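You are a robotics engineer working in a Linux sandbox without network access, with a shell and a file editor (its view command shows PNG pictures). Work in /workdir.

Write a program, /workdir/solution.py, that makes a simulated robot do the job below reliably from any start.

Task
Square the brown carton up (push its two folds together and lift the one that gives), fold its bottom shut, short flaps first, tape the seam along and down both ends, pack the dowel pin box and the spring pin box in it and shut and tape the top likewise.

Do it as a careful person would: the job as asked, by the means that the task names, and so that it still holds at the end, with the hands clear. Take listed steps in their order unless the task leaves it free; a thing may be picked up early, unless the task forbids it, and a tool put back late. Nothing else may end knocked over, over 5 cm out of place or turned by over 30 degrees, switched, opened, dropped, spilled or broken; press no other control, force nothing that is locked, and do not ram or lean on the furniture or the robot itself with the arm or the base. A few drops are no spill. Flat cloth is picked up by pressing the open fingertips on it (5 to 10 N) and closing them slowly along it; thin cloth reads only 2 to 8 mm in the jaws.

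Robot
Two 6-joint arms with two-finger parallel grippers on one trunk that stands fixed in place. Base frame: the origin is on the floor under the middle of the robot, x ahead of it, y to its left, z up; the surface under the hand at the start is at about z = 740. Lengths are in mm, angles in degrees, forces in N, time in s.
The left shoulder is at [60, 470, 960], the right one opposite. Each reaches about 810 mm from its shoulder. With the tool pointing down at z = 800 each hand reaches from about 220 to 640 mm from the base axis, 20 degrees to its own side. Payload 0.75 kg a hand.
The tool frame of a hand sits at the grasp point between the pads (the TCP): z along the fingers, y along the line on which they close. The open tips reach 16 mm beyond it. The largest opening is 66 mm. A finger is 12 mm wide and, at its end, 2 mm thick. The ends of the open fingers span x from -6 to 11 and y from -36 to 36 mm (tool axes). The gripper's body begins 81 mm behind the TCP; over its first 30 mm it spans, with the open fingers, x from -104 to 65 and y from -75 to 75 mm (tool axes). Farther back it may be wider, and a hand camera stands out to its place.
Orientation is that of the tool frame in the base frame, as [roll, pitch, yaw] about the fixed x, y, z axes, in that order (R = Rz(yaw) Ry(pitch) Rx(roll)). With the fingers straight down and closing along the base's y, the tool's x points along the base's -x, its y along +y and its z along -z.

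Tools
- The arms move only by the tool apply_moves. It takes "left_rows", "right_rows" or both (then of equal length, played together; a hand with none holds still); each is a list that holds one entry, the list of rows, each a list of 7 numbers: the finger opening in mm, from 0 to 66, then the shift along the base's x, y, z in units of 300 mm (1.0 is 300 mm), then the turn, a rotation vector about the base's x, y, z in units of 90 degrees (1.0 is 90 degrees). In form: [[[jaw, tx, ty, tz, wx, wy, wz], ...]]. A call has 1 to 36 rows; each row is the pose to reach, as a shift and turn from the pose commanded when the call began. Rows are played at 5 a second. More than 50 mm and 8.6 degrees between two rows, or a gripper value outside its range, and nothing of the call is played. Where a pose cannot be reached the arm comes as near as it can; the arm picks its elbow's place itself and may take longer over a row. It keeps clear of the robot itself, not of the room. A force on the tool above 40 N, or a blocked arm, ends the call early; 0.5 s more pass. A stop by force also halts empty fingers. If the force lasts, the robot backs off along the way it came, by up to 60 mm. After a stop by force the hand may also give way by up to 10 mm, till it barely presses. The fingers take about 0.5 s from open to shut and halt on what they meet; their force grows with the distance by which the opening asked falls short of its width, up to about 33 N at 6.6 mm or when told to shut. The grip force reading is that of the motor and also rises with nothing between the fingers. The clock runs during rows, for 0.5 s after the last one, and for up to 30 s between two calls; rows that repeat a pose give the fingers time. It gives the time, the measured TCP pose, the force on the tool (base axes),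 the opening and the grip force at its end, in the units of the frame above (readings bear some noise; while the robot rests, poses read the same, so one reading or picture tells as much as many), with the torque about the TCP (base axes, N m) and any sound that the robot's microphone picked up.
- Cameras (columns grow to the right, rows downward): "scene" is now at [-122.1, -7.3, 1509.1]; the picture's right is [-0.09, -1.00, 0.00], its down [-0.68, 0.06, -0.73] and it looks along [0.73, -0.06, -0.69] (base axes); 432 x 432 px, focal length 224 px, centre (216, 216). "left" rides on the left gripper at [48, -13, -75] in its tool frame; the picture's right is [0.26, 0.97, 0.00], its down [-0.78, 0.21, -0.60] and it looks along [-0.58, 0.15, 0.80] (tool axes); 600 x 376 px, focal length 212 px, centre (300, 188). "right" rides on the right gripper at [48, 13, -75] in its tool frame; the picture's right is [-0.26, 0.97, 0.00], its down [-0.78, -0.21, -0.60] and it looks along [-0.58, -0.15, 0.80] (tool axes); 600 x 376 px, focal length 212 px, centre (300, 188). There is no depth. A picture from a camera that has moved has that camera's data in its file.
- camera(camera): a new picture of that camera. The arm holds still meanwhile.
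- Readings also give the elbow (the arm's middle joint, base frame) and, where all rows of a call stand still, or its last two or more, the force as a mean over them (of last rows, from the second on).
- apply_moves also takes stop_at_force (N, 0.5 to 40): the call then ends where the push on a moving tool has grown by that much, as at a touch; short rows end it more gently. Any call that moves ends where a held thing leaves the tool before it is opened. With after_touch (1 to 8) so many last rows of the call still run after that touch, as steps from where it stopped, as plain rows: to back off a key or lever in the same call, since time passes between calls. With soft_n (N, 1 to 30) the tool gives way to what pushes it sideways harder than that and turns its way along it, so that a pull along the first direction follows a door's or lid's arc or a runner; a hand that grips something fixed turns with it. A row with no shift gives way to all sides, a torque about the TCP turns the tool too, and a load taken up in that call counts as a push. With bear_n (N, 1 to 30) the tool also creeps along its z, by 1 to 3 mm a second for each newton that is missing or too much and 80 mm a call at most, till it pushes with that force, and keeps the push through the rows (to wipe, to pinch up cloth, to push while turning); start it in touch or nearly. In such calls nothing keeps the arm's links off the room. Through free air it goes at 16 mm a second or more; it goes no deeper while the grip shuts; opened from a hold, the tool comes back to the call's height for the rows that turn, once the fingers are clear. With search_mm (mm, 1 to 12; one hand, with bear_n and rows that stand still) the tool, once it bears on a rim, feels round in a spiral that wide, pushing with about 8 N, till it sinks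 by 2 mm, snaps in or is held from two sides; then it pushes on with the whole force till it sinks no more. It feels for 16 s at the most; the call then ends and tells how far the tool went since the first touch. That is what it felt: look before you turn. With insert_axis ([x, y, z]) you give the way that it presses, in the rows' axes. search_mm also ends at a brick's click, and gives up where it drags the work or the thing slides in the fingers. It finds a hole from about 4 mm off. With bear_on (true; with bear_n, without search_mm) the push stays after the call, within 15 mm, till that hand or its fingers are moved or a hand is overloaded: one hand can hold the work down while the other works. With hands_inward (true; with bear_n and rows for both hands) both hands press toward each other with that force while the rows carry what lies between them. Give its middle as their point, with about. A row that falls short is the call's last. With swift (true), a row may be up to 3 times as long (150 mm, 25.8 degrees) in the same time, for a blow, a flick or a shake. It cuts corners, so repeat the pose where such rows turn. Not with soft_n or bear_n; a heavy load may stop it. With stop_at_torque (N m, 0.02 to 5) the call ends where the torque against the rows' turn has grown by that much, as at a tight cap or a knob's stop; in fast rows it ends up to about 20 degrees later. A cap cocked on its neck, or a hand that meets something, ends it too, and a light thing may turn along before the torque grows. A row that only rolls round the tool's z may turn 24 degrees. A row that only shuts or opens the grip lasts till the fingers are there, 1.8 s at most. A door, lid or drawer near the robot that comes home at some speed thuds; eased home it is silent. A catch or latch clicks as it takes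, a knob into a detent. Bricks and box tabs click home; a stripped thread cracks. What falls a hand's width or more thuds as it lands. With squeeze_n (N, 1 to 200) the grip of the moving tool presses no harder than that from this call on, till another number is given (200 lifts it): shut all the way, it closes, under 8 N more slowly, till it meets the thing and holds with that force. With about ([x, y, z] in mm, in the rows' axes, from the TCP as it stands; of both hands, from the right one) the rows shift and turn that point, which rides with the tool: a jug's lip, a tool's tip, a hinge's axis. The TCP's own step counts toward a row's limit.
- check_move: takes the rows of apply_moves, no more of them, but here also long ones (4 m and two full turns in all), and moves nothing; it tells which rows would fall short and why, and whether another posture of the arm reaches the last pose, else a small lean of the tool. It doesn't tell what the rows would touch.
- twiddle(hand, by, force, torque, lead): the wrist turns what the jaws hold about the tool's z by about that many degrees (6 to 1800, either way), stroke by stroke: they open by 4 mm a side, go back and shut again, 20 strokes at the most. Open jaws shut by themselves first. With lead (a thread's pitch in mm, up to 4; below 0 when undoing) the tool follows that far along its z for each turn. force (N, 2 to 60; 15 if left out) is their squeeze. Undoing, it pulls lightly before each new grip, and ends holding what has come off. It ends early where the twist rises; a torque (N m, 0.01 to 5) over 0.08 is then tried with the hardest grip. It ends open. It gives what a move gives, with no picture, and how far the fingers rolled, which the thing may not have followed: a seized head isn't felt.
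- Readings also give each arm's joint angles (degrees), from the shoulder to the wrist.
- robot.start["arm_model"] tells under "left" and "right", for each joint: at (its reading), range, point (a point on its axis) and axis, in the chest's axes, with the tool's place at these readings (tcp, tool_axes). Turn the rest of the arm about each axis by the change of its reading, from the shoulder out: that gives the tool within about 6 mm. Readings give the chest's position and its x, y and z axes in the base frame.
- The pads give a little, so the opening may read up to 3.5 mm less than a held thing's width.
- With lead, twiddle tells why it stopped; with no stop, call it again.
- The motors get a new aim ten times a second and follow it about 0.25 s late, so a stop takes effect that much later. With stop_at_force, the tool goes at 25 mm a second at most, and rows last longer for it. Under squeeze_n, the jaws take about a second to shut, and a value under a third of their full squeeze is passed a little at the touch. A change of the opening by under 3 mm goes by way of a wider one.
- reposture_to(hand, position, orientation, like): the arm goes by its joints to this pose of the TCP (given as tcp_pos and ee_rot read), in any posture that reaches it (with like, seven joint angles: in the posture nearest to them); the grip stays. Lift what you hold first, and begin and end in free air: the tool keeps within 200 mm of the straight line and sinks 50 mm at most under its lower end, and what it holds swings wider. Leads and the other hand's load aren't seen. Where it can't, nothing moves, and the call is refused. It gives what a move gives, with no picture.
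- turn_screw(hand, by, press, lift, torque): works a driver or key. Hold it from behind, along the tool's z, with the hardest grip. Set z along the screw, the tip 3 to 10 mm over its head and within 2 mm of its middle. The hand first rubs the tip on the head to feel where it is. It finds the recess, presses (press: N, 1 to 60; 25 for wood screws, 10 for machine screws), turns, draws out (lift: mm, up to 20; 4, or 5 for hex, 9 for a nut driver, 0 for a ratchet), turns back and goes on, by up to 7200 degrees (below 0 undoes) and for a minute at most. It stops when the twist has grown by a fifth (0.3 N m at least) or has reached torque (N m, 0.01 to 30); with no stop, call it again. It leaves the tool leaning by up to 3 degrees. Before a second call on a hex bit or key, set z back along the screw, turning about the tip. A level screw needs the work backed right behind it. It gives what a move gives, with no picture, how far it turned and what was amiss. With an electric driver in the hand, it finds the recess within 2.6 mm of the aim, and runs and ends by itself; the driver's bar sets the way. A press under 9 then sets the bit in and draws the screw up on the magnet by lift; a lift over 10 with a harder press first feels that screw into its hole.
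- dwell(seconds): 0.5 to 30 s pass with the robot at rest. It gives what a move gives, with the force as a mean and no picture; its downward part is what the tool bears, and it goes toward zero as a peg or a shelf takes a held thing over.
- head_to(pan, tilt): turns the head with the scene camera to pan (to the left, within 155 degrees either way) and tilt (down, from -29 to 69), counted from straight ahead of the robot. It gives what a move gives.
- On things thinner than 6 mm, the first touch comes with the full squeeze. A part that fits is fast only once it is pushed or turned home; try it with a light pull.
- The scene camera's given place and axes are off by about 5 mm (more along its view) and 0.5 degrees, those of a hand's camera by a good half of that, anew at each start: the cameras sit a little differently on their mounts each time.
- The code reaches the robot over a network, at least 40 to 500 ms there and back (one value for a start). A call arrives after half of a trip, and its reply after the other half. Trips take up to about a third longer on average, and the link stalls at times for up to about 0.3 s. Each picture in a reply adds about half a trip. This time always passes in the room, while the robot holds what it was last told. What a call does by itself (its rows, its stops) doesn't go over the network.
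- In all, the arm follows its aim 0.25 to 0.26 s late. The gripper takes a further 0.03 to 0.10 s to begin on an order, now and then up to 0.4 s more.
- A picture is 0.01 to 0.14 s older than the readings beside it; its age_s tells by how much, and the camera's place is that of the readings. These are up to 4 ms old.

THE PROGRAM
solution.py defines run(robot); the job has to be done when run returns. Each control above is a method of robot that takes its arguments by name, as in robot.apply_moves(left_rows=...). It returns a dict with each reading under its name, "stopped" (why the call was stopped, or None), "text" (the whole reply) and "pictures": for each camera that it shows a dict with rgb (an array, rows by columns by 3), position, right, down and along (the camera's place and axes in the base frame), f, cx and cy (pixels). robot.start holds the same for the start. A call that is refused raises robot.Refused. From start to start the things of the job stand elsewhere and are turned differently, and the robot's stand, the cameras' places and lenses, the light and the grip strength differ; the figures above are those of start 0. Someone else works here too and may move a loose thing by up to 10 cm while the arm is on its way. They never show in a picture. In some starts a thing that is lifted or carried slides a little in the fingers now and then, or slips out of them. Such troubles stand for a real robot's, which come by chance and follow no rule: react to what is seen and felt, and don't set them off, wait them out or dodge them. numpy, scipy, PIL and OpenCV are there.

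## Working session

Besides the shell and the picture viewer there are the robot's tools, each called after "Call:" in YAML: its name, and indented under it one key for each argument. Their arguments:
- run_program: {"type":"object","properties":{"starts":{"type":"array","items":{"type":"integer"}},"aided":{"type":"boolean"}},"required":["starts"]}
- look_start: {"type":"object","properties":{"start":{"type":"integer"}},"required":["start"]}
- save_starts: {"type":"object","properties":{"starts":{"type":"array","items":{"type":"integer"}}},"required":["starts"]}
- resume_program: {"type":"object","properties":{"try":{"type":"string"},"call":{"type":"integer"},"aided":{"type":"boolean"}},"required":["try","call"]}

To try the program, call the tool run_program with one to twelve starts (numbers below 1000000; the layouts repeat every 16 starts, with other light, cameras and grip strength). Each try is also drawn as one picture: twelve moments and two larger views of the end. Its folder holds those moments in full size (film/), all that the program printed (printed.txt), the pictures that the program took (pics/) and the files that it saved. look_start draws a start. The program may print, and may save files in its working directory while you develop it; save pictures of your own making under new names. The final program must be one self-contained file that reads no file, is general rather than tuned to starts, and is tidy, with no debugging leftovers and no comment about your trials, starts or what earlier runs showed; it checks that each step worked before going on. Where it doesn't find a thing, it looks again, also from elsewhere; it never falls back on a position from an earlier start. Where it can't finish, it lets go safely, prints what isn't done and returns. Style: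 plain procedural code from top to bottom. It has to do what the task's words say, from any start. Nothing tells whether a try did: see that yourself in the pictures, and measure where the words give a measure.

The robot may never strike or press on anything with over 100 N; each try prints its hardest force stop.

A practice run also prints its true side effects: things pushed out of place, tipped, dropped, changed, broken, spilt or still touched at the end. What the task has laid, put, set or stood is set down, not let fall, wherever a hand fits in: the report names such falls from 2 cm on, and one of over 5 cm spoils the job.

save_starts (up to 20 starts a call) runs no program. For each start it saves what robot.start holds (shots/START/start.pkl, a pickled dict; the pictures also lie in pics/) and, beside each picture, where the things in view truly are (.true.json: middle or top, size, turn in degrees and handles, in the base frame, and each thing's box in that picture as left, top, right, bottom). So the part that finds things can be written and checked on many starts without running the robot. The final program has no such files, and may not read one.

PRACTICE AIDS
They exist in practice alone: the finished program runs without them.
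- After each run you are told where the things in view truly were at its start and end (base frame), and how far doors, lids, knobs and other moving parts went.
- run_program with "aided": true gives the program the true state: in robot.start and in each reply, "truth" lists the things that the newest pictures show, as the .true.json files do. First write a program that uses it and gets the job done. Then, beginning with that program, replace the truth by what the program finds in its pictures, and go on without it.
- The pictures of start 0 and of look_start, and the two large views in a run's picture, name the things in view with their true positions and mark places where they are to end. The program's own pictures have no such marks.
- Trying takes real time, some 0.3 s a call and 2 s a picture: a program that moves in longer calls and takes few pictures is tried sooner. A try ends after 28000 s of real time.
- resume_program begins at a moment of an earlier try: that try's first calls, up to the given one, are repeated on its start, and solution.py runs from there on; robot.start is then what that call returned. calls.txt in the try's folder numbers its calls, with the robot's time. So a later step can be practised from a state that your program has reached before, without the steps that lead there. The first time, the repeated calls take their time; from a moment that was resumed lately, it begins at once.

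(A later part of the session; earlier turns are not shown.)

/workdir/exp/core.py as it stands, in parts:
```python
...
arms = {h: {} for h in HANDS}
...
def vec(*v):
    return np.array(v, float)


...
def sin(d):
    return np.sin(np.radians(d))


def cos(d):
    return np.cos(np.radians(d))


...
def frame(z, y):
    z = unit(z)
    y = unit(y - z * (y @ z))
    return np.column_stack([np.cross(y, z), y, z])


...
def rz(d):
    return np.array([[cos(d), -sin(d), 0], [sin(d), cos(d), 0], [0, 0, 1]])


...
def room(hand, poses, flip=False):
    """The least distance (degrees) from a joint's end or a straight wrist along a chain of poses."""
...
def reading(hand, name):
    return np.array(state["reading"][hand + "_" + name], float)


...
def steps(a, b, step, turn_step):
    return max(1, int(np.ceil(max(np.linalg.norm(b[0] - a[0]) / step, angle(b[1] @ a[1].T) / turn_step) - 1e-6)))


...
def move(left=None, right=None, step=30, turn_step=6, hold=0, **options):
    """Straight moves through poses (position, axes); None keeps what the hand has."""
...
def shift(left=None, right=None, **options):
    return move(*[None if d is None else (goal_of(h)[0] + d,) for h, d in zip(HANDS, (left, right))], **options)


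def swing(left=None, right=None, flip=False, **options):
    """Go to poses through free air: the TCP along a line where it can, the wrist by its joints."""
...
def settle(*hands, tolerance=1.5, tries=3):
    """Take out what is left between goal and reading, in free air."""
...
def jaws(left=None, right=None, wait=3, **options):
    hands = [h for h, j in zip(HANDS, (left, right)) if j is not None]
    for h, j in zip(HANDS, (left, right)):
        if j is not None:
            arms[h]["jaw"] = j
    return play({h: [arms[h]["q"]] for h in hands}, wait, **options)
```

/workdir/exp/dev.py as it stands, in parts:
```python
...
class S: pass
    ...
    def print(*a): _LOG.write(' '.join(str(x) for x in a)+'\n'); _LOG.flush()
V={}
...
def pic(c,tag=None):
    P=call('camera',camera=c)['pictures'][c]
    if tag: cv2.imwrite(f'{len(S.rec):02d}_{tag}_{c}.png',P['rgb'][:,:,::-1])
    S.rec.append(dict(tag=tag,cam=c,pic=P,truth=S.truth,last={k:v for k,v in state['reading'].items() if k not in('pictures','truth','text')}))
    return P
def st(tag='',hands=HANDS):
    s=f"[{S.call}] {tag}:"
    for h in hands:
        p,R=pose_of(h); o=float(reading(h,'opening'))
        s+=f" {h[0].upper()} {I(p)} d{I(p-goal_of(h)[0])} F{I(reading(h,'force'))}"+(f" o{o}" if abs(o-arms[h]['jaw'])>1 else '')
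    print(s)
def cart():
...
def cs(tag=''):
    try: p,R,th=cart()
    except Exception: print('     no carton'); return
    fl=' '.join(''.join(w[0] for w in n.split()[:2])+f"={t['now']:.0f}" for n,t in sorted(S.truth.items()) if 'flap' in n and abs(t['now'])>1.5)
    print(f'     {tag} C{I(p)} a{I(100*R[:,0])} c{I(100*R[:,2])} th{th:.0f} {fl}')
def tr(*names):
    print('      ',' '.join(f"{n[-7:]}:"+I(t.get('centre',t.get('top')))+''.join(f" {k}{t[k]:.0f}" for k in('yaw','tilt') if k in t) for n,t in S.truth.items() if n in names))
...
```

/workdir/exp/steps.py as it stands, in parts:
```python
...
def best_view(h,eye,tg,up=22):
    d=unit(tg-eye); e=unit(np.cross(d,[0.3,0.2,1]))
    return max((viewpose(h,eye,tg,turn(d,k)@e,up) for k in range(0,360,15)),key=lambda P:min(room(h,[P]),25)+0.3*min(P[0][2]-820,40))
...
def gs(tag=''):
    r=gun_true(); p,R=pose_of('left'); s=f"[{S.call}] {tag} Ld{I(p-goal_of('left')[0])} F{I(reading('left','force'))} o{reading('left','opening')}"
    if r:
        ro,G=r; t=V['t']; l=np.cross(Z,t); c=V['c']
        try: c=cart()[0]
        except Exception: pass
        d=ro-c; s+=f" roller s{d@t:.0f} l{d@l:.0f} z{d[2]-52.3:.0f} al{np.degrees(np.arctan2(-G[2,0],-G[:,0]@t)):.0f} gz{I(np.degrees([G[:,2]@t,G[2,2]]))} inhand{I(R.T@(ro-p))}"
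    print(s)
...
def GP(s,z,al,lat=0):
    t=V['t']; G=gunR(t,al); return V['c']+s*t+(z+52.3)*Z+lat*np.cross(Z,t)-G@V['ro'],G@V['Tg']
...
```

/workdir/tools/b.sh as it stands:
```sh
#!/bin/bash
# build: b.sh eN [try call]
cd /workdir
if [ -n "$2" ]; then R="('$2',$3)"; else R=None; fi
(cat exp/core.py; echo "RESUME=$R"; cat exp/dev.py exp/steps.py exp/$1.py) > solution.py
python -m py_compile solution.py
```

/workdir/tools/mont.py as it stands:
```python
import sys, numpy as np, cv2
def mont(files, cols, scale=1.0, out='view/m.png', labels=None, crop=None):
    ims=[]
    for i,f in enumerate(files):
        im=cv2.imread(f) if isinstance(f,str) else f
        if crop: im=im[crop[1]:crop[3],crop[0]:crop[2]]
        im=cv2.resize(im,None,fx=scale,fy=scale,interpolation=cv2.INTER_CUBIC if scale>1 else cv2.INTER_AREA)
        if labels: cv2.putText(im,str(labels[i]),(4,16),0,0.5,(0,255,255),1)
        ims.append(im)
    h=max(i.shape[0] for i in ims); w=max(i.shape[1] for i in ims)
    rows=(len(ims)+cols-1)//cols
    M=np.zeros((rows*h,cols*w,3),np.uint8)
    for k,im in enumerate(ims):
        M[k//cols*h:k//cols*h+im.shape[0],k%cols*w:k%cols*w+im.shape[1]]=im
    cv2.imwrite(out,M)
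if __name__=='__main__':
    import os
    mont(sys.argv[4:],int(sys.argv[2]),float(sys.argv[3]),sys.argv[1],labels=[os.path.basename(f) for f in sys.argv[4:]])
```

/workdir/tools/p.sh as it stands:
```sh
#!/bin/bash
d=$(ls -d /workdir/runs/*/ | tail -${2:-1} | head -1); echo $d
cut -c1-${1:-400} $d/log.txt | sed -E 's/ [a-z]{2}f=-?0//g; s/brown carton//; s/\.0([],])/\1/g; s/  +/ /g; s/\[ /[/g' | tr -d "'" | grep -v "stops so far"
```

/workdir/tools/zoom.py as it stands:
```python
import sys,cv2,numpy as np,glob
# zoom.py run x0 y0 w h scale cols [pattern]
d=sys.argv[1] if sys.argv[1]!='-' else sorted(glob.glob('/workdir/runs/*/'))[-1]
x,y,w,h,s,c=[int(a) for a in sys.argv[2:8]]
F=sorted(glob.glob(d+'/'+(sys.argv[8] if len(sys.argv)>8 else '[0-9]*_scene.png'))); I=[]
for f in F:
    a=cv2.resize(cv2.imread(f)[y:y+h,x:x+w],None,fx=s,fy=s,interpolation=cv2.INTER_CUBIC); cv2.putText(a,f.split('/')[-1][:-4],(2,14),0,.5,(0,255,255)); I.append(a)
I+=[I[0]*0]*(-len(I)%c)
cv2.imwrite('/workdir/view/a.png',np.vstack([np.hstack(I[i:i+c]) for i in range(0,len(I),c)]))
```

```bash
cd /workdir; tools/p.sh; python tools/zoom.py - 205 150 120 110 3 5; cp view/a.png view/b.png; python tools/mont.py view/a.png 1 1 view/b.png $(ls -d runs/*/ | tail -1)0*right.png
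```

```text
/workdir/runs/039_start0/
[185] 74,-2,44 Ld(11,2,-12) F(2,-2,2) o21.8 roller s120 l-1 z-14 al49 gz(-5,0) inhand(130,33,134)
 C(342,-60,861) a(63,77,0) c(0,0,-100) th89 bb=89 fb=90 lb=90 rb=90
[186] 70,-8,40 Ld(10,4,-13) F(0,-2,0) o21.8 roller s116 l1 z-21 al45 gz(-6,1) inhand(131,31,134)
 C(342,-60,861) a(63,77,0) c(0,0,-100) th89 bb=89 fb=90 lb=90 rb=90
[187] 68,-16,36 Ld(8,6,-16) F(-4,1,-2) o21.8 roller s118 l4 z-38 al42 gz(-6,2) inhand(130,35,134)
 C(342,-60,861) a(63,77,0) c(0,0,-100) th89 bb=89 fb=90 lb=90 rb=90
[188] 68,-26,32 Ld(7,5,-16) F(0,0,-1) o21.8 roller s118 l5 z-51 al38 gz(-6,2) inhand(129,36,134)
 C(342,-60,861) a(63,77,0) c(0,0,-100) th89 bb=89 fb=90 lb=90 rb=90
[189] 68,-36,30 Ld(6,6,-17) F(1,-1,0) o21.8 roller s118 l8 z-64 al36 gz(-6,3) inhand(130,37,134)
 C(342,-60,861) a(63,77,0) c(0,0,-100) th89 bb=89 fb=90 lb=90 rb=90
[190] 70,-38,40 Ld(9,4,-18) F(0,1,-12) o21.8 roller s119 l3 z-58 al45 gz(-7,2) inhand(129,34,134)
[191] 72,-38,50 Ld(12,4,-15) F(2,1,-11) o21.8 roller s122 l1 z-50 al55 gz(-5,0) inhand(131,34,134)
 note [heard: snap]
[192] 76,-40,60 Ld(13,1,-10) F(4,1,-9) o21.8 roller s126 l-2 z-43 al66 gz(-2,-2) inhand(132,35,134)
[193] 82,-42,70 Ld(11,-1,-6) F(-8,13,-10) o21.8 roller s127 l1 z-36 al76 gz(-1,-2) inhand(134,32,134)
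[194] 90,-42,78 Ld(9,-3,-6) F(-6,14,-10) o21.8 roller s128 l3 z-34 al83 gz(-2,-2) inhand(136,29,133)
[195] 110,-42,75 Ld(5,-5,-11) F(11,-13,-1) o21.8 roller s142 l7 z-39 al79 gz(-3,-1) inhand(136,29,134)
[197] 130,-30,70 Ld(8,-4,-14) F(5,-5,-7) o21.8 roller s171 l4 z-31 al75 gz(-3,-1) inhand(132,33,134)
[199] 150,0,60 Ld(11,-2,-7) F(-12,5,-9) o21.8 roller s197 l-0 z1 al65 gz(-5,-1) inhand(132,33,134)
[201] 170,60,55 Ld(14,-1,-10) F(-15,5,-11) o21.8 roller s219 l-2 z57 al60 gz(-5,-1) inhand(132,32,133)
-99
Traceback (most recent call last):
 File "solution.py", line 353, in run
 try: main()
 ~~~~^^
 File "solution.py", line 425, in main
 swing(None,P); pic(right,end); pic(scene,end)
 ~~~~~^^^^^^^^
 File "solution.py", line 244, in swing
 raise Trouble(f"the {h} hand cannot reach {p.round()}")
<run_path>.Trouble: the right hand cannot reach [479. 40. 922.]
[ WARN:0@0.028] global loadsave.cpp:275 findDecoder imread_('runs/039_start0/0*right.png'): can't open/read file: check file path/integrity
Traceback (most recent call last):
  File "/workdir/tools/mont.py", line 18, in <module>
    mont(sys.argv[4:],int(sys.argv[2]),float(sys.argv[3]),sys.argv[1],labels=[os.path.basename(f) for f in sys.argv[4:]])
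    ~~~~^^^^^^^^^^^^^^^^^^^^^^^^^^^^^^^^^^^^^^^^^^^^^^^^^^^^^^^^^^^^^^^^^^^^^^^^^^^^^^^^^^^^^^^^^^^^^^^^^^^^^^^^^^^^^^^^^
  File "/workdir/tools/mont.py", line 7, in mont
    im=cv2.resize(im,None,fx=scale,fy=scale,interpolation=cv2.INTER_CUBIC if scale>1 else cv2.INTER_AREA)
cv2.error: OpenCV(4.12.0) /io/opencv/modules/imgproc/src/resize.cpp:4208: error: (-215:Assertion failed) !ssize.empty() in function 'resize'
```

View /workdir/view/a.png

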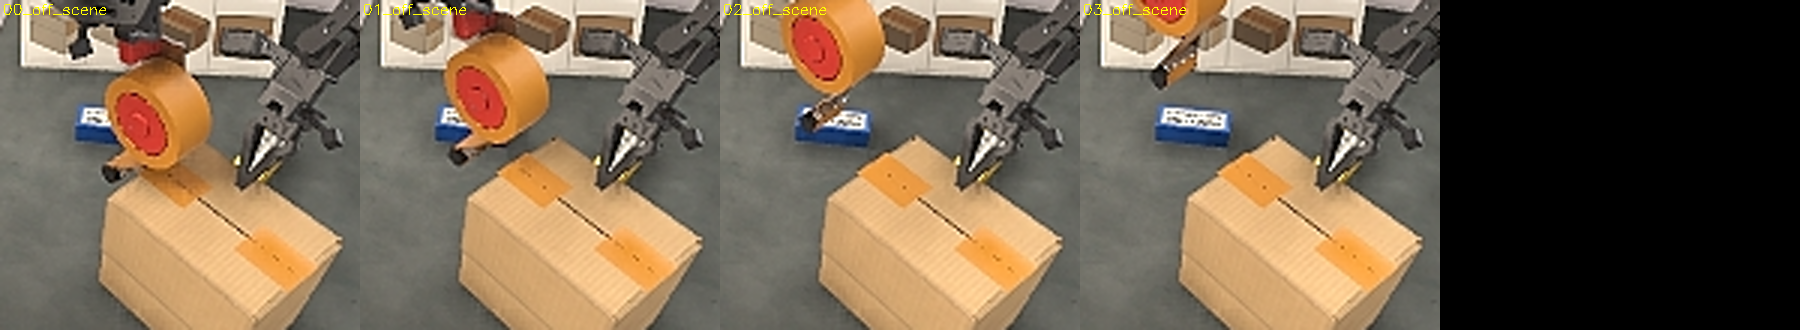

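```bash
cd /workdir; cat >> exp/steps.py <<'E'
def gun_hand(be,H,yaw=0,pg=(50,0,-7)):
    G=rz(yaw); return H+G@vec(*pg),G@frame(vec(sin(be),0,-cos(be)),-Y)
def put_gun(H,yaw=0):
    p,R=gun_hand(25,H,yaw); swing((p+250*Z,R)); move((p+90*Z,R),step=15); settle('left'); tr('red tape gun')
    move((p+4*Z,gun_hand(20,H,yaw)[1]),step=6); st('put',['left']); tr('red tape gun')
    jaws(50); move((p+120*Z,gun_hand(0,H,yaw)[1])); tr('red tape gun')
def see_end(sgn,tag):
    c,R,_=cart(); t=V['t']; l=np.cross(Z,t); arms['left']['jaw']=66
    best=max((best_view('left',c+sgn*a*t+b*l+h*Z,c+sgn*100*t+25*Z) for a in(150,180,210) for b in(40,80,120) for h in(90,130)),key=lambda P:min(room('left',[P]),15)+0.1*(P[0]-c)@t*sgn)
    swing(best); pic('left',tag)
E
cat > exp/e18.py <<'E'
def main():
    put_gun(vec(323,219,769)); see_end(1,'far'); pic('scene','end')
E
tail -1 runs/039_start0/calls.txt; tools/b.sh e18 runs/039_start0 204
```

```text
204 303.2 s apply_moves
```

Call:
resume_program:
  try: "runs/039_start0"
  call: 204
  aided: true

```text
start 0: the program ran to its end; ended at 339 s after 13 calls; force stops 0; side effects: none; picture: runs/040_start0/film.png
truly, at the start (base frame, mm): dowel pin box middle [597.0, 88.0, 757.0], turned 96.0 degrees; brown carton inside top [357.0, -32.0, 813.0], turned -101.0 degrees; spring pin box middle [580.0, -133.0, 757.0], turned 153.0 degrees; brown carton back wall middle [374.0, -177.0, 751.0], turned to 178.0 degrees (shut 90.0, open 0.0); brown carton back top flap middle [459.0, -194.0, 751.0], turned to 0.0 degrees (shut 90.0, open 0.0); brown carton back bottom flap middle [289.0, -161.0, 751.0], turned to 0.0 degrees (shut 90.0, open 0.0); red tape gun middle [415.0, 239.0, 769.0], turned 2.0 degrees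; brown carton left bottom flap middle [326.0, 5.0, 748.0], turned to 0.0 degrees (shut 90.0, open 0.0); brown carton left wall middle [407.0, -10.0, 748.0], turned to 2.0 degrees (shut 90.0, open 0.0); brown carton front bottom flap middle [316.0, -24.0, 742.0], turned to 0.0 degrees (shut 90.0, open 0.0); brown carton front top flap middle [486.0, -56.0, 742.0], turned to 0.0 degrees (shut 90.0, open 0.0); brown carton left top flap middle [487.0, -26.0, 748.0], turned to 0.0 degrees (shut 90.0, open 0.0)
truly, at the end (base frame, mm): brown carton middle [279.0, -25.0, 861.0], turned -125.0 degrees; dowel pin box middle [597.0, 88.0, 757.0], turned 96.0 degrees; brown carton inside top [338.0, -66.0, 906.0], turned -125.0 degrees; spring pin box middle [586.0, -135.0, 757.0], turned 154.0 degrees; brown carton back bottom flap middle [367.0, -88.0, 913.0], turned to 88.7 degrees (shut 90.0, open 0.0); brown carton back wall middle [396.0, -108.0, 861.0], turned to 90.9 degrees (shut 90.0, open 0.0); brown carton left bottom flap middle [375.0, -12.0, 908.0], turned to 89.7 degrees (shut 90.0, open 0.0); brown carton left wall middle [396.0, 17.0, 861.0], turned to 89.1 degrees (shut 90.0, open 0.0); brown carton right bottom flap middle [300.0, -121.0, 908.0], turned to 89.7 degrees (shut 90.0, open 0.0); brown carton front bottom flap middle [309.0, -45.0, 912.0], turned to 89.9 degrees (shut 90.0, open 0.0); brown carton left top flap middle [396.0, 17.0, 779.0], turned to 0.0 degrees (shut 90.0, open 0.0); brown carton right wall middle [280.0, -150.0, 861.0], turned to 89.1 degrees (shut 90.0, open 0.0); red tape gun middle [415.0, 226.0, 769.0], turned 0.0 degrees; brown carton back top flap middle [396.0, -108.0, 775.0], turned to 0.4 degrees (shut 90.0, open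 0.0); brown carton front top flap middle [279.0, -25.0, 775.0], turned to -0.1 degrees (shut 90.0, open 0.0); brown carton right top flap middle [279.0, -150.0, 779.0], turned to 0.2 degrees (shut 90.0, open 0.0)
truly, parts that move: brown carton back wall turns from 90 (shut) to 0 (open) degrees: 178 at the start, 90.9 to 178 on the way, 90.9 at the end; brown carton back top flap turns from 90 (shut) to 0 (open) degrees: 0 at the start, 0 to 0.9 on the way, 0.4 at the end; brown carton back bottom flap turns from 90 (shut) to 0 (open) degrees: 0 at the start, 0 to 89 on the way, 88.7 at the end; brown carton left bottom flap turns from 90 (shut) to 0 (open) degrees: 0 at the start, 0 to 89.7 on the way, 89.7 at the end; brown carton left wall turns from 90 (shut) to 0 (open) degrees: 2 at the start, 2 to 89.1 on the way, 89.1 at the end; brown carton front bottom flap turns from 90 (shut) to 0 (open) degrees: 0 at the start, 0 to 90.2 on the way, 89.9 at the end; brown carton front top flap turns from 90 (shut) to 0 (open) degrees: 0 at the start, -0.1 to 0 on the way, -0.1 at the end; brown carton left top flap turns from 90 (shut) to 0 (open) degrees: 0 at the start, 0 to 0 on the way, 0 at the end
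```

```bash
cd /workdir; tools/p.sh; python tools/mont.py view/a.png 2 1.2 $(ls -d runs/*/ | tail -1)0*.png
```

```text
/workdir/runs/040_start0/
 ape gun:(423,232,844) yaw-2 tilt22
[211] put: L (371,216,774) d(-2,-3,8) F(-7,6,3) o21.9
 ape gun:(418,230,777) yaw-1 tilt5
 ape gun:(415,226,769) yaw0 tilt0
```

View /workdir/view/a.png

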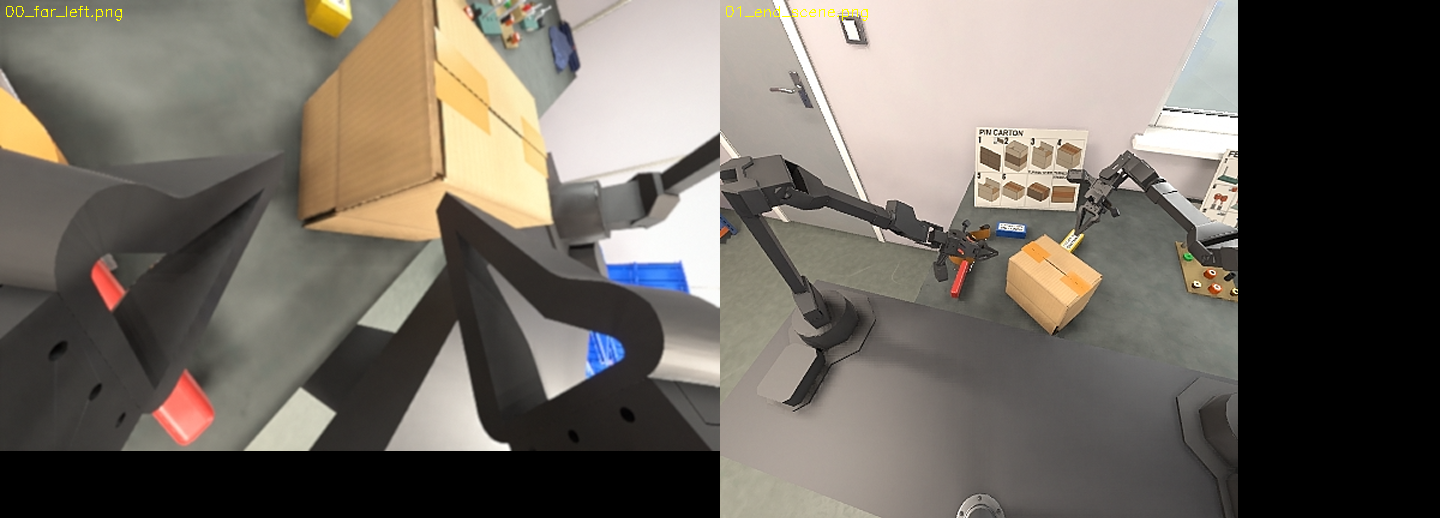

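```bash
cd /workdir
cat > exp/e18.py <<'E'
def main():
    for s in (-94,-86,-78,-70):
        move(GP(s,-35,78),step=4); gs(f'press{s}'); cs(); print(reading('left','wrist_torque')*10); pic('scene','press')
    for z in (-25,-15,-5):
        move(GP(-72,z,76),step=4); gs(f'up{z}'); cs(); pic('scene','up')
E
tools/b.sh e18 runs/036_start0 156
```

```text
(no output)
```

Call:
resume_program:
  try: "runs/036_start0"
  call: 156
  aided: true

```text
start 0: the program ran to its end; ended at 242 s after 14 calls; force stops 0; side effects: pin carton front bottom is still touched; tape gun is still touched; pin carton back bottom is still touched; picture: runs/041_start0/film.png
truly, at the start (base frame, mm): dowel pin box middle [597.0, 88.0, 757.0], turned 96.0 degrees; brown carton inside top [357.0, -32.0, 813.0], turned -101.0 degrees; spring pin box middle [580.0, -133.0, 757.0], turned 153.0 degrees; brown carton back wall middle [374.0, -177.0, 751.0], turned to 178.0 degrees (shut 90.0, open 0.0); brown carton back top flap middle [459.0, -194.0, 751.0], turned to 0.0 degrees (shut 90.0, open 0.0); brown carton back bottom flap middle [289.0, -161.0, 751.0], turned to 0.0 degrees (shut 90.0, open 0.0); red tape gun middle [415.0, 239.0, 769.0], turned 2.0 degrees; brown carton left bottom flap middle [326.0, 5.0, 748.0], turned to 0.0 degrees (shut 90.0, open 0.0); brown carton left wall middle [407.0, -10.0, 748.0], turned to 2.0 degrees (shut 90.0, open 0.0); brown carton front bottom flap middle [316.0, -24.0, 742.0], turned to 0.0 degrees (shut 90.0, open 0.0); brown carton front top flap middle [486.0, -56.0, 742.0], turned to 0.0 degrees (shut 90.0, open 0.0); brown carton left top flap middle [487.0, -26.0, 748.0], turned to 0.0 degrees (shut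 90.0, open 0.0)
truly, at the end (base frame, mm): brown carton middle [289.0, -6.0, 861.0], turned -127.0 degrees; dowel pin box middle [597.0, 88.0, 757.0], turned 96.0 degrees; brown carton inside top [346.0, -49.0, 906.0], turned -127.0 degrees; spring pin box middle [586.0, -135.0, 757.0], turned 154.0 degrees; brown carton front bottom flap middle [318.0, -27.0, 912.0], turned to 90.3 degrees (shut 90.0, open 0.0); brown carton left bottom flap middle [389.0, 5.0, 908.0], turned to 90.0 degrees (shut 90.0, open 0.0); brown carton back bottom flap middle [378.0, -67.0, 914.0], turned to 87.0 degrees (shut 90.0, open 0.0); red tape gun middle [280.0, -128.0, 1064.0], turned -126.0 degrees; brown carton right bottom flap middle [307.0, -99.0, 908.0], turned to 90.0 degrees (shut 90.0, open 0.0); brown carton back wall middle [407.0, -88.0, 861.0], turned to 88.0 degrees (shut 90.0, open 0.0); brown carton right wall middle [287.0, -128.0, 861.0], turned to 92.0 degrees (shut 90.0, open 0.0); brown carton front top flap middle [289.0, -6.0, 775.0], turned to -0.6 degrees (shut 90.0, open 0.0); brown carton right top flap middle [287.0, -128.0, 779.0], turned to 0.2 degrees (shut 90.0, open 0.0)
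truly, parts that move: brown carton back wall turns from 90 (shut) to 0 (open) degrees: 178 at the start, 88 to 178 on the way, 88 at the end; brown carton back top flap turns from 90 (shut) to 0 (open) degrees: 0 at the start, 0 to 0 on the way, 0 at the end; brown carton back bottom flap turns from 90 (shut) to 0 (open) degrees: 0 at the start, 0 to 87 on the way, 87 at the end; brown carton left bottom flap turns from 90 (shut) to 0 (open) degrees: 0 at the start, 0 to 90 on the way, 90 at the end; brown carton left wall turns from 90 (shut) to 0 (open) degrees: 2 at the start, 2 to 2 on the way, 2 at the end; brown carton front bottom flap turns from 90 (shut) to 0 (open) degrees: 0 at the start, 0 to 90.3 on the way, 90.3 at the end; brown carton front top flap turns from 90 (shut) to 0 (open) degrees: 0 at the start, -0.7 to 0 on the way, -0.6 at the end; brown carton left top flap turns from 90 (shut) to 0 (open) degrees: 0 at the start, 0 to 0 on the way, 0 at the end
```

```bash
cd /workdir; tools/p.sh; python tools/zoom.py - 260 200 80 80 4 4
```

```text
/workdir/runs/041_start0/
 note [heard: rip]
[157] press-94 Ld(-12,-16,-8) F(-8,17,-10) o21.9 roller s-117 l8 z-33 al75 gz(-1,0) inhand(143,14,133)
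 C(345,-51,861) a(60,80,0) c(0,0,-100) th89 bb=87 fb=90 rb=90
[-9.4 4.9 -0.8]
[159] press-86 Ld(-15,-19,-15) F(4,-31,1) o22.3 roller s-115 l10 z-40 al74 gz(0,0) inhand(142,13,134)
 C(346,-51,861) a(60,80,0) c(0,0,-100) th90 bb=87 fb=90 rb=90
[-6.1 3.5 1.1]
[161] press-78 Ld(-16,-20,-15) F(2,-30,1) o22.7 roller s-117 l11 z-39 al72 gz(1,0) inhand(142,8,135)
 C(347,-48,861) a(60,80,0) c(0,0,-100) th91 bb=87 fb=90 rb=90
[-6.7 4. 1.6]
[163] press-70 Ld(-17,-21,-15) F(2,-30,1) o22.9 roller s-117 l11 z-38 al71 gz(0,0) inhand(142,3,135)
 C(348,-47,861) a(60,80,0) c(0,0,-100) th92 bb=87 fb=90 rb=90
[-6.1 4.2 1.4]
[165] up-25 Ld(-13,-20,-16) F(0,-19,-4) o23.0 roller s-116 l8 z-28 al69 gz(0,0) inhand(142,3,135)
 C(348,-47,861) a(60,80,0) c(0,0,-100) th92 bb=87 fb=90 rb=90
 note [heard: rip]
[167] up-15 Ld(-12,-19,-13) F(-10,11,-12) o23.0 roller s-117 l7 z-16 al68 gz(0,0) inhand(143,3,135)
 C(348,-47,861) a(60,80,0) c(0,0,-100) th92 bb=87 fb=90 rb=90
[169] up-5 Ld(-10,-20,-7) F(-10,14,-12) o23.0 roller s-114 l2 z0 al69 gz(0,-1) inhand(141,3,136)
 C(348,-47,861) a(60,80,0) c(0,0,-100) th92 bb=87 fb=90 lb=90 rb=90
```

View /workdir/view/a.png

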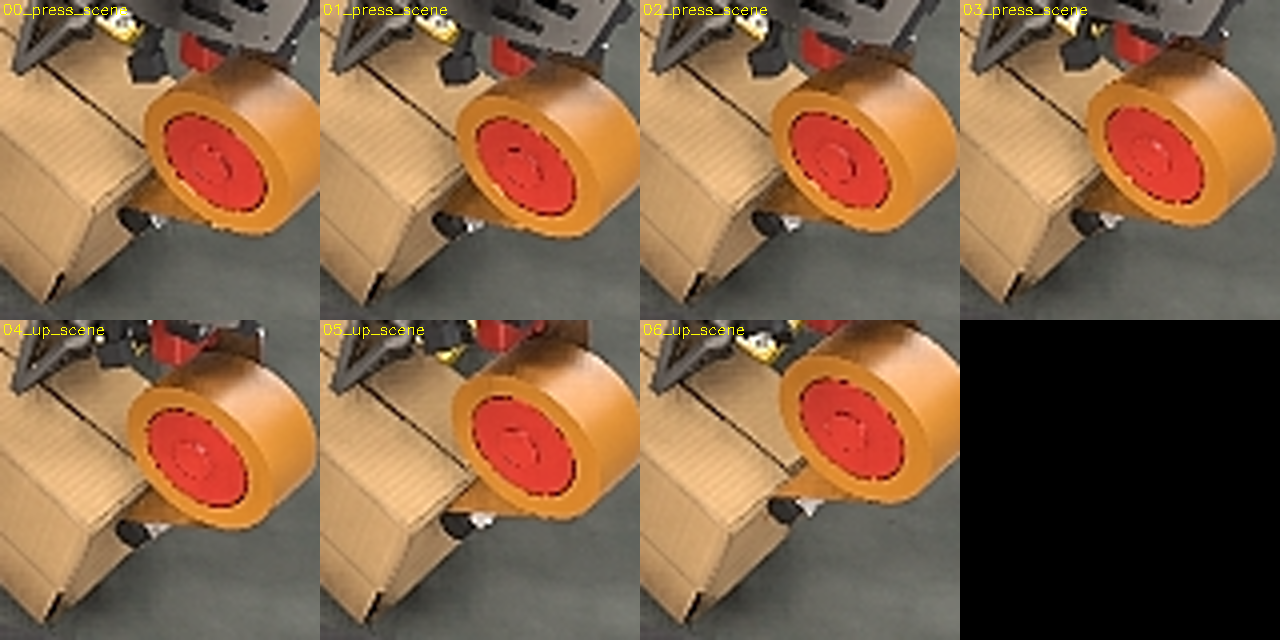

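```bash
cd /workdir
cat > exp/e18.py <<'E'
def hop(s0,s1,al):
    move(GP(s0,32,al,6),step=5); gs('lift'); move(GP(s1,32,al,6),step=5); gs('over'); move(GP(s1,-8,al,6),step=5,hold=2); gs('down'); pic('scene','down')
    move(GP(s1+10,-8,al,6),step=4); gs('roll'); pic('scene','roll')
def main():
    move(GP(-50,-8,60,6),step=4); gs('press'); pic('scene','press')
    hop(-58,-42,60); hop(-36,-6,58); hop(0,45,55)
E
tools/b.sh e18 runs/037_start0 168
```

```text
(no output)
```

Call:
resume_program:
  try: "runs/037_start0"
  call: 168
  aided: true

```text
start 0: the program ran to its end; ended at 276 s after 20 calls; force stops 0; side effects: pin carton back bottom is still touched; tape gun is still touched; picture: runs/042_start0/film.png
truly, at the start (base frame, mm): dowel pin box middle [597.0, 88.0, 757.0], turned 96.0 degrees; brown carton inside top [357.0, -32.0, 813.0], turned -101.0 degrees; spring pin box middle [580.0, -133.0, 757.0], turned 153.0 degrees; brown carton back wall middle [374.0, -177.0, 751.0], turned to 178.0 degrees (shut 90.0, open 0.0); brown carton back top flap middle [459.0, -194.0, 751.0], turned to 0.0 degrees (shut 90.0, open 0.0); brown carton back bottom flap middle [289.0, -161.0, 751.0], turned to 0.0 degrees (shut 90.0, open 0.0); red tape gun middle [415.0, 239.0, 769.0], turned 2.0 degrees; brown carton left bottom flap middle [326.0, 5.0, 748.0], turned to 0.0 degrees (shut 90.0, open 0.0); brown carton left wall middle [407.0, -10.0, 748.0], turned to 2.0 degrees (shut 90.0, open 0.0); brown carton front bottom flap middle [316.0, -24.0, 742.0], turned to 0.0 degrees (shut 90.0, open 0.0); brown carton front top flap middle [486.0, -56.0, 742.0], turned to 0.0 degrees (shut 90.0, open 0.0); brown carton left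 top flap middle [487.0, -26.0, 748.0], turned to 0.0 degrees (shut 90.0, open 0.0)
truly, at the end (base frame, mm): brown carton middle [287.0, -14.0, 861.0], turned -129.0 degrees; dowel pin box middle [597.0, 88.0, 757.0], turned 96.0 degrees; brown carton inside top [342.0, -59.0, 906.0], turned -129.0 degrees; spring pin box middle [586.0, -135.0, 757.0], turned 154.0 degrees; brown carton back bottom flap middle [369.0, -84.0, 912.0], turned to 90.1 degrees (shut 90.0, open 0.0); brown carton back wall middle [397.0, -107.0, 861.0], turned to 90.9 degrees (shut 90.0, open 0.0); brown carton left bottom flap middle [383.0, -9.0, 908.0], turned to 89.9 degrees (shut 90.0, open 0.0); red tape gun middle [412.0, 36.0, 1067.0], turned -122.0 degrees; brown carton front bottom flap middle [314.0, -36.0, 912.0], turned to 90.2 degrees (shut 90.0, open 0.0); brown carton right bottom flap middle [300.0, -112.0, 908.0], turned to 89.9 degrees (shut 90.0, open 0.0); brown carton left wall middle [407.0, 18.0, 861.0], turned to 89.1 degrees (shut 90.0, open 0.0); brown carton right wall middle [277.0, -139.0, 861.0], turned to 89.1 degrees (shut 90.0, open 0.0); brown carton back top flap middle [396.0, -106.0, 775.0], turned to 0.9 degrees (shut 90.0, open 0.0); brown carton right top flap middle [277.0, -139.0, 779.0], turned to 0.2 degrees (shut 90.0, open 0.0); brown carton front top flap middle [287.0, -14.0, 775.0], turned to -0.1 degrees (shut 90.0, open 0.0)
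truly, parts that move: brown carton back wall turns from 90 (shut) to 0 (open) degrees: 178 at the start, 90.9 to 178 on the way, 90.9 at the end; brown carton back top flap turns from 90 (shut) to 0 (open) degrees: 0 at the start, 0 to 0.9 on the way, 0.9 at the end; brown carton back bottom flap turns from 90 (shut) to 0 (open) degrees: 0 at the start, 0 to 90.1 on the way, 90.1 at the end; brown carton left bottom flap turns from 90 (shut) to 0 (open) degrees: 0 at the start, 0 to 90 on the way, 89.9 at the end; brown carton left wall turns from 90 (shut) to 0 (open) degrees: 2 at the start, 2 to 89.1 on the way, 89.1 at the end; brown carton front bottom flap turns from 90 (shut) to 0 (open) degrees: 0 at the start, 0 to 90.3 on the way, 90.2 at the end; brown carton front top flap turns from 90 (shut) to 0 (open) degrees: 0 at the start, -1.3 to 0 on the way, -0.1 at the end; brown carton left top flap turns from 90 (shut) to 0 (open) degrees: 0 at the start, 0 to 0 on the way, 0 at the end
```

```bash
cd /workdir; tools/p.sh; python tools/zoom.py - 235 180 85 75 5 4
```

```text
/workdir/runs/042_start0/
 note [heard: rip]
[169] press Ld(7,-8,6) F(9,-10,11) o21.8 roller s-38 l-4 z12 al60 gz(-4,-2) inhand(137,20,134)
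[171] lift Ld(6,-8,-8) F(-9,15,-13) o21.8 roller s-41 l1 z35 al62 gz(-3,-1) inhand(137,21,135)
[172] over Ld(6,-9,-12) F(11,-18,3) o21.8 roller s-24 l2 z31 al62 gz(-1,-1) inhand(136,22,135)
 note [heard: rip]
[173] down Ld(6,-6,7) F(8,-12,7) o21.8 roller s-28 l-1 z13 al60 gz(-4,-2) inhand(137,21,134)
[175] roll Ld(3,-8,5) F(8,-13,7) o21.8 roller s-23 l-2 z12 al59 gz(-4,-2) inhand(136,22,135)
[177] lift Ld(6,-5,1) F(-6,8,-12) o21.8 roller s-15 l0 z44 al60 gz(-2,-2) inhand(136,22,135)
[178] over Ld(8,-8,-13) F(10,-13,-1) o21.8 roller s17 l0 z30 al60 gz(-2,-1) inhand(135,23,135)
 note [heard: rip]
[179] down Ld(9,-4,6) F(3,-3,2) o21.8 roller s14 l-0 z12 al58 gz(-4,-1) inhand(138,23,131)
 note [heard: rip]
[181] roll Ld(5,-6,6) F(8,-11,5) o21.8 roller s20 l1 z12 al58 gz(-4,-1) inhand(137,24,132)
[183] lift Ld(7,-5,1) F(-5,4,-11) o21.8 roller s25 l1 z43 al57 gz(-3,-1) inhand(137,23,132)
[184] over Ld(11,-4,-12) F(11,-10,-1) o21.8 roller s75 l0 z31 al57 gz(-3,0) inhand(135,25,132)
 note [heard: snap, rip]
[185] down Ld(12,-2,5) F(2,0,6) o21.8 roller s69 l-4 z11 al55 gz(-6,0) inhand(137,25,131)
[187] roll Ld(7,-6,3) F(6,-7,8) o21.9 roller s70 l-2 z12 al53 gz(-6,0) inhand(136,22,132)
```

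View /workdir/view/a.png

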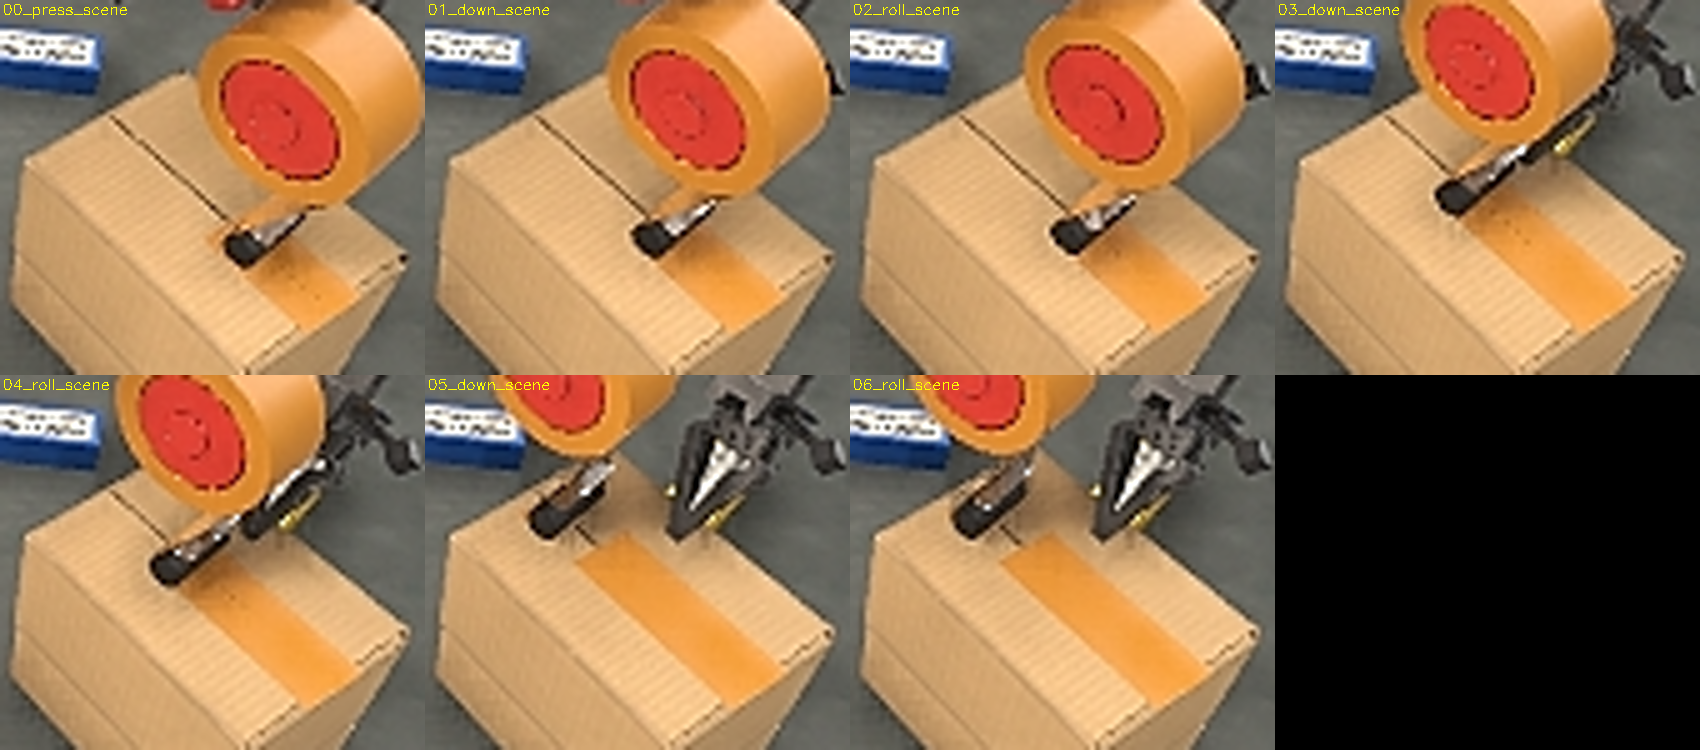

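```bash
cd /workdir
cat > exp/e18.py <<'E'
def main():
    for s,z,al in ((65,-8,48),(75,-6,42),(80,-4,38),(72,-12,36),(60,-16,35),(48,-18,35),(38,-20,35),(36,-30,34),(36,-40,33),(30,-42,33)):
        move(GP(s,z,al,4),step=4,turn_step=2); gs(f'{s},{z},{al}'); cs()
    for s,z,al in ((50,-44,42),(60,-46,50),(68,-48,58),(76,-50,66),(110,-42,70),(150,0,60),(170,60,55)):
        move(GP(s,z,al,4),step=5,turn_step=2); gs(f'{s},{z},{al}')
    move(GP(120,120,55,150)); shift(None,60*Z)
    put_gun(vec(323,219,769)); see_end(1,'far')
    swing(best_view('left',vec(600,150,960),vec(843,77,880))); pic('left','leaflet')
E
tools/b.sh e18 runs/042_start0 188
```

```text
(no output)
```

Call:
resume_program:
  try: "runs/042_start0"
  call: 188
  aided: true

```text
start 0: the program ran to its end; ended at 346 s after 32 calls; force stops 0; side effects: none; picture: runs/043_start0/film.png
truly, at the start (base frame, mm): dowel pin box middle [597.0, 88.0, 757.0], turned 96.0 degrees; brown carton inside top [357.0, -32.0, 813.0], turned -101.0 degrees; spring pin box middle [580.0, -133.0, 757.0], turned 153.0 degrees; brown carton back wall middle [374.0, -177.0, 751.0], turned to 178.0 degrees (shut 90.0, open 0.0); brown carton back top flap middle [459.0, -194.0, 751.0], turned to 0.0 degrees (shut 90.0, open 0.0); brown carton back bottom flap middle [289.0, -161.0, 751.0], turned to 0.0 degrees (shut 90.0, open 0.0); red tape gun middle [415.0, 239.0, 769.0], turned 2.0 degrees; brown carton left bottom flap middle [326.0, 5.0, 748.0], turned to 0.0 degrees (shut 90.0, open 0.0); brown carton left wall middle [407.0, -10.0, 748.0], turned to 2.0 degrees (shut 90.0, open 0.0); brown carton front bottom flap middle [316.0, -24.0, 742.0], turned to 0.0 degrees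 (shut 90.0, open 0.0); brown carton front top flap middle [486.0, -56.0, 742.0], turned to 0.0 degrees (shut 90.0, open 0.0); brown carton left top flap middle [487.0, -26.0, 748.0], turned to 0.0 degrees (shut 90.0, open 0.0)
truly, at the end (base frame, mm): brown carton middle [266.0, -56.0, 861.0], turned -115.0 degrees; dowel pin box middle [597.0, 88.0, 757.0], turned 96.0 degrees; brown carton inside top [332.0, -85.0, 906.0], turned -115.0 degrees; spring pin box middle [586.0, -135.0, 757.0], turned 154.0 degrees; brown carton back bottom flap middle [364.0, -102.0, 912.0], turned to 89.9 degrees (shut 90.0, open 0.0); brown carton front bottom flap middle [299.0, -70.0, 912.0], turned to 89.9 degrees (shut 90.0, open 0.0); brown carton back wall middle [396.0, -117.0, 861.0], turned to 90.9 degrees (shut 90.0, open 0.0); brown carton right bottom flap middle [304.0, -147.0, 908.0], turned to 89.7 degrees (shut 90.0, open 0.0); carton leaflet middle [843.0, 77.0, 873.0], turned -79.0 degrees; brown carton back top flap middle [396.0, -117.0, 775.0], turned to 0.0 degrees (shut 90.0, open 0.0); brown carton front top flap middle [266.0, -55.0, 775.0], turned to -0.0 degrees (shut 90.0, open 0.0); red tape gun middle [418.0, 231.0, 769.0], turned -2.0 degrees
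truly, parts that move: brown carton back wall turns from 90 (shut) to 0 (open) degrees: 178 at the start, 90.9 to 178 on the way, 90.9 at the end; brown carton back top flap turns from 90 (shut) to 0 (open) degrees: 0 at the start, 0 to 0 on the way, 0 at the end; brown carton back bottom flap turns from 90 (shut) to 0 (open) degrees: 0 at the start, 0 to 90.2 on the way, 89.9 at the end; brown carton left bottom flap turns from 90 (shut) to 0 (open) degrees: 0 at the start, 0 to 90 on the way, 89.7 at the end; brown carton left wall turns from 90 (shut) to 0 (open) degrees: 2 at the start, 2 to 89.1 on the way, 89.1 at the end; brown carton front bottom flap turns from 90 (shut) to 0 (open) degrees: 0 at the start, 0 to 90.3 on the way, 89.9 at the end; brown carton front top flap turns from 90 (shut) to 0 (open) degrees: 0 at the start, -1.3 to 0 on the way, -0 at the end; brown carton left top flap turns from 90 (shut) to 0 (open) degrees: 0 at the start, 0 to 0 on the way, 0 at the end
```

```bash
cd /workdir; tools/p.sh; python tools/mont.py view/a.png 2 1.6 $(ls -d runs/*/ | tail -1)0*.png
```

```text
/workdir/runs/043_start0/
 note [heard: rip]
[189] 65,-8,48 Ld(7,-3,4) F(1,-3,10) o22.0 roller s85 l-1 z12 al46 gz(-7,2) inhand(137,22,131)
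 C(342,-60,861) a(64,77,0) c(0,0,-100) th89 bb=90 fb=90 lb=90 rb=90
[190] 75,-6,42 Ld(12,2,1) F(2,-1,6) o22.6 roller s103 l3 z11 al40 gz(-6,4) inhand(140,18,127)
 C(342,-60,861) a(64,77,0) c(0,0,-100) th89 bb=90 fb=90 lb=90 rb=90
[191] 80,-4,38 Ld(8,2,-14) F(1,-1,0) o21.9 roller s125 l20 z-17 al42 gz(-2,6) inhand(143,32,120)
 C(342,-60,861) a(63,77,0) c(0,0,-100) th89 bb=90 fb=90 lb=90 rb=90
[192] 72,-12,36 Ld(9,4,-15) F(2,0,0) o21.9 roller s119 l19 z-28 al40 gz(-2,6) inhand(143,31,121)
 C(342,-60,861) a(63,77,0) c(0,0,-100) th89 bb=90 fb=90 lb=90 rb=90
[193] 60,-16,35 Ld(10,6,-16) F(3,2,1) o21.9 roller s115 l21 z-37 al40 gz(-2,6) inhand(144,33,119)
 C(340,-63,861) a(60,80,0) c(0,0,-100) th89 bb=90 fb=90 lb=90 rb=90
[194] 48,-18,35 Ld(12,8,-18) F(14,-3,-5) o21.9 roller s115 l22 z-44 al42 gz(-2,6) inhand(144,38,119)
 C(338,-68,861) a(55,83,0) c(0,0,-100) th89 bb=90 fb=90 lb=90 rb=90
[195] 38,-20,35 Ld(11,7,-19) F(14,-5,-5) o21.9 roller s115 l26 z-45 al42 gz(-1,6) inhand(143,37,118)
 C(334,-79,861) a(45,89,0) c(0,0,-100) th89 bb=90 fb=90 lb=90 rb=90
[196] 36,-30,34 Ld(9,7,-16) F(3,0,0) o21.9 roller s114 l27 z-55 al41 gz(-2,6) inhand(142,38,120)
 C(332,-82,861) a(44,90,0) c(0,0,-100) th89 bb=90 fb=90 lb=90 rb=90
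[197] 36,-40,33 Ld(8,6,-15) F(1,-1,0) o21.9 roller s114 l31 z-64 al40 gz(-2,7) inhand(144,39,119)
 C(332,-83,861) a(43,90,0) c(0,0,-100) th89 bb=90 fb=90 lb=90 rb=90
[198] 30,-42,33 Ld(9,9,-16) F(3,2,1) o21.9 roller s114 l32 z-68 al40 gz(-1,6) inhand(143,39,119)
 C(331,-85,861) a(42,91,0) c(0,0,-100) th89 bb=90 fb=90 lb=90 rb=90
[199] 50,-44,42 Ld(9,3,-17) F(1,1,-11) o21.9 roller s127 l29 z-63 al48 gz(-2,6) inhand(144,38,120)
[200] 60,-46,50 Ld(9,1,-15) F(2,0,-11) o21.9 roller s132 l28 z-57 al55 gz(-3,6) inhand(145,36,119)
[201] 68,-48,58 Ld(10,0,-13) F(2,-1,-11) o21.9 roller s136 l28 z-51 al62 gz(-1,5) inhand(147,33,118)
[202] 76,-50,66 Ld(8,-3,-9) F(-4,4,-10) o21.9 roller s134 l29 z-46 al69 gz(-1,5) inhand(148,30,118)
[203] 110,-42,70 Ld(8,-5,-11) F(1,-1,-11) o21.9 roller s168 l28 z-39 al74 gz(-2,5) inhand(148,31,118)
 note [heard: snap]
[204] 150,0,60 Ld(10,-2,-9) F(-14,6,-11) o21.9 roller s216 l25 z2 al64 gz(-1,4) inhand(145,33,119)
[205] 170,60,55 Ld(14,-3,-9) F(-16,6,-12) o21.9 roller s237 l20 z59 al59 gz(-1,4) inhand(145,34,119)
 ape gun:(423,232,843) yaw-1 tilt22
[213] put: L (371,217,769) d(-2,-2,3) F(-7,6,3) o22.0
 ape gun:(418,230,774) yaw-1 tilt4
 ape gun:(418,231,769) yaw-2 tilt0
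```

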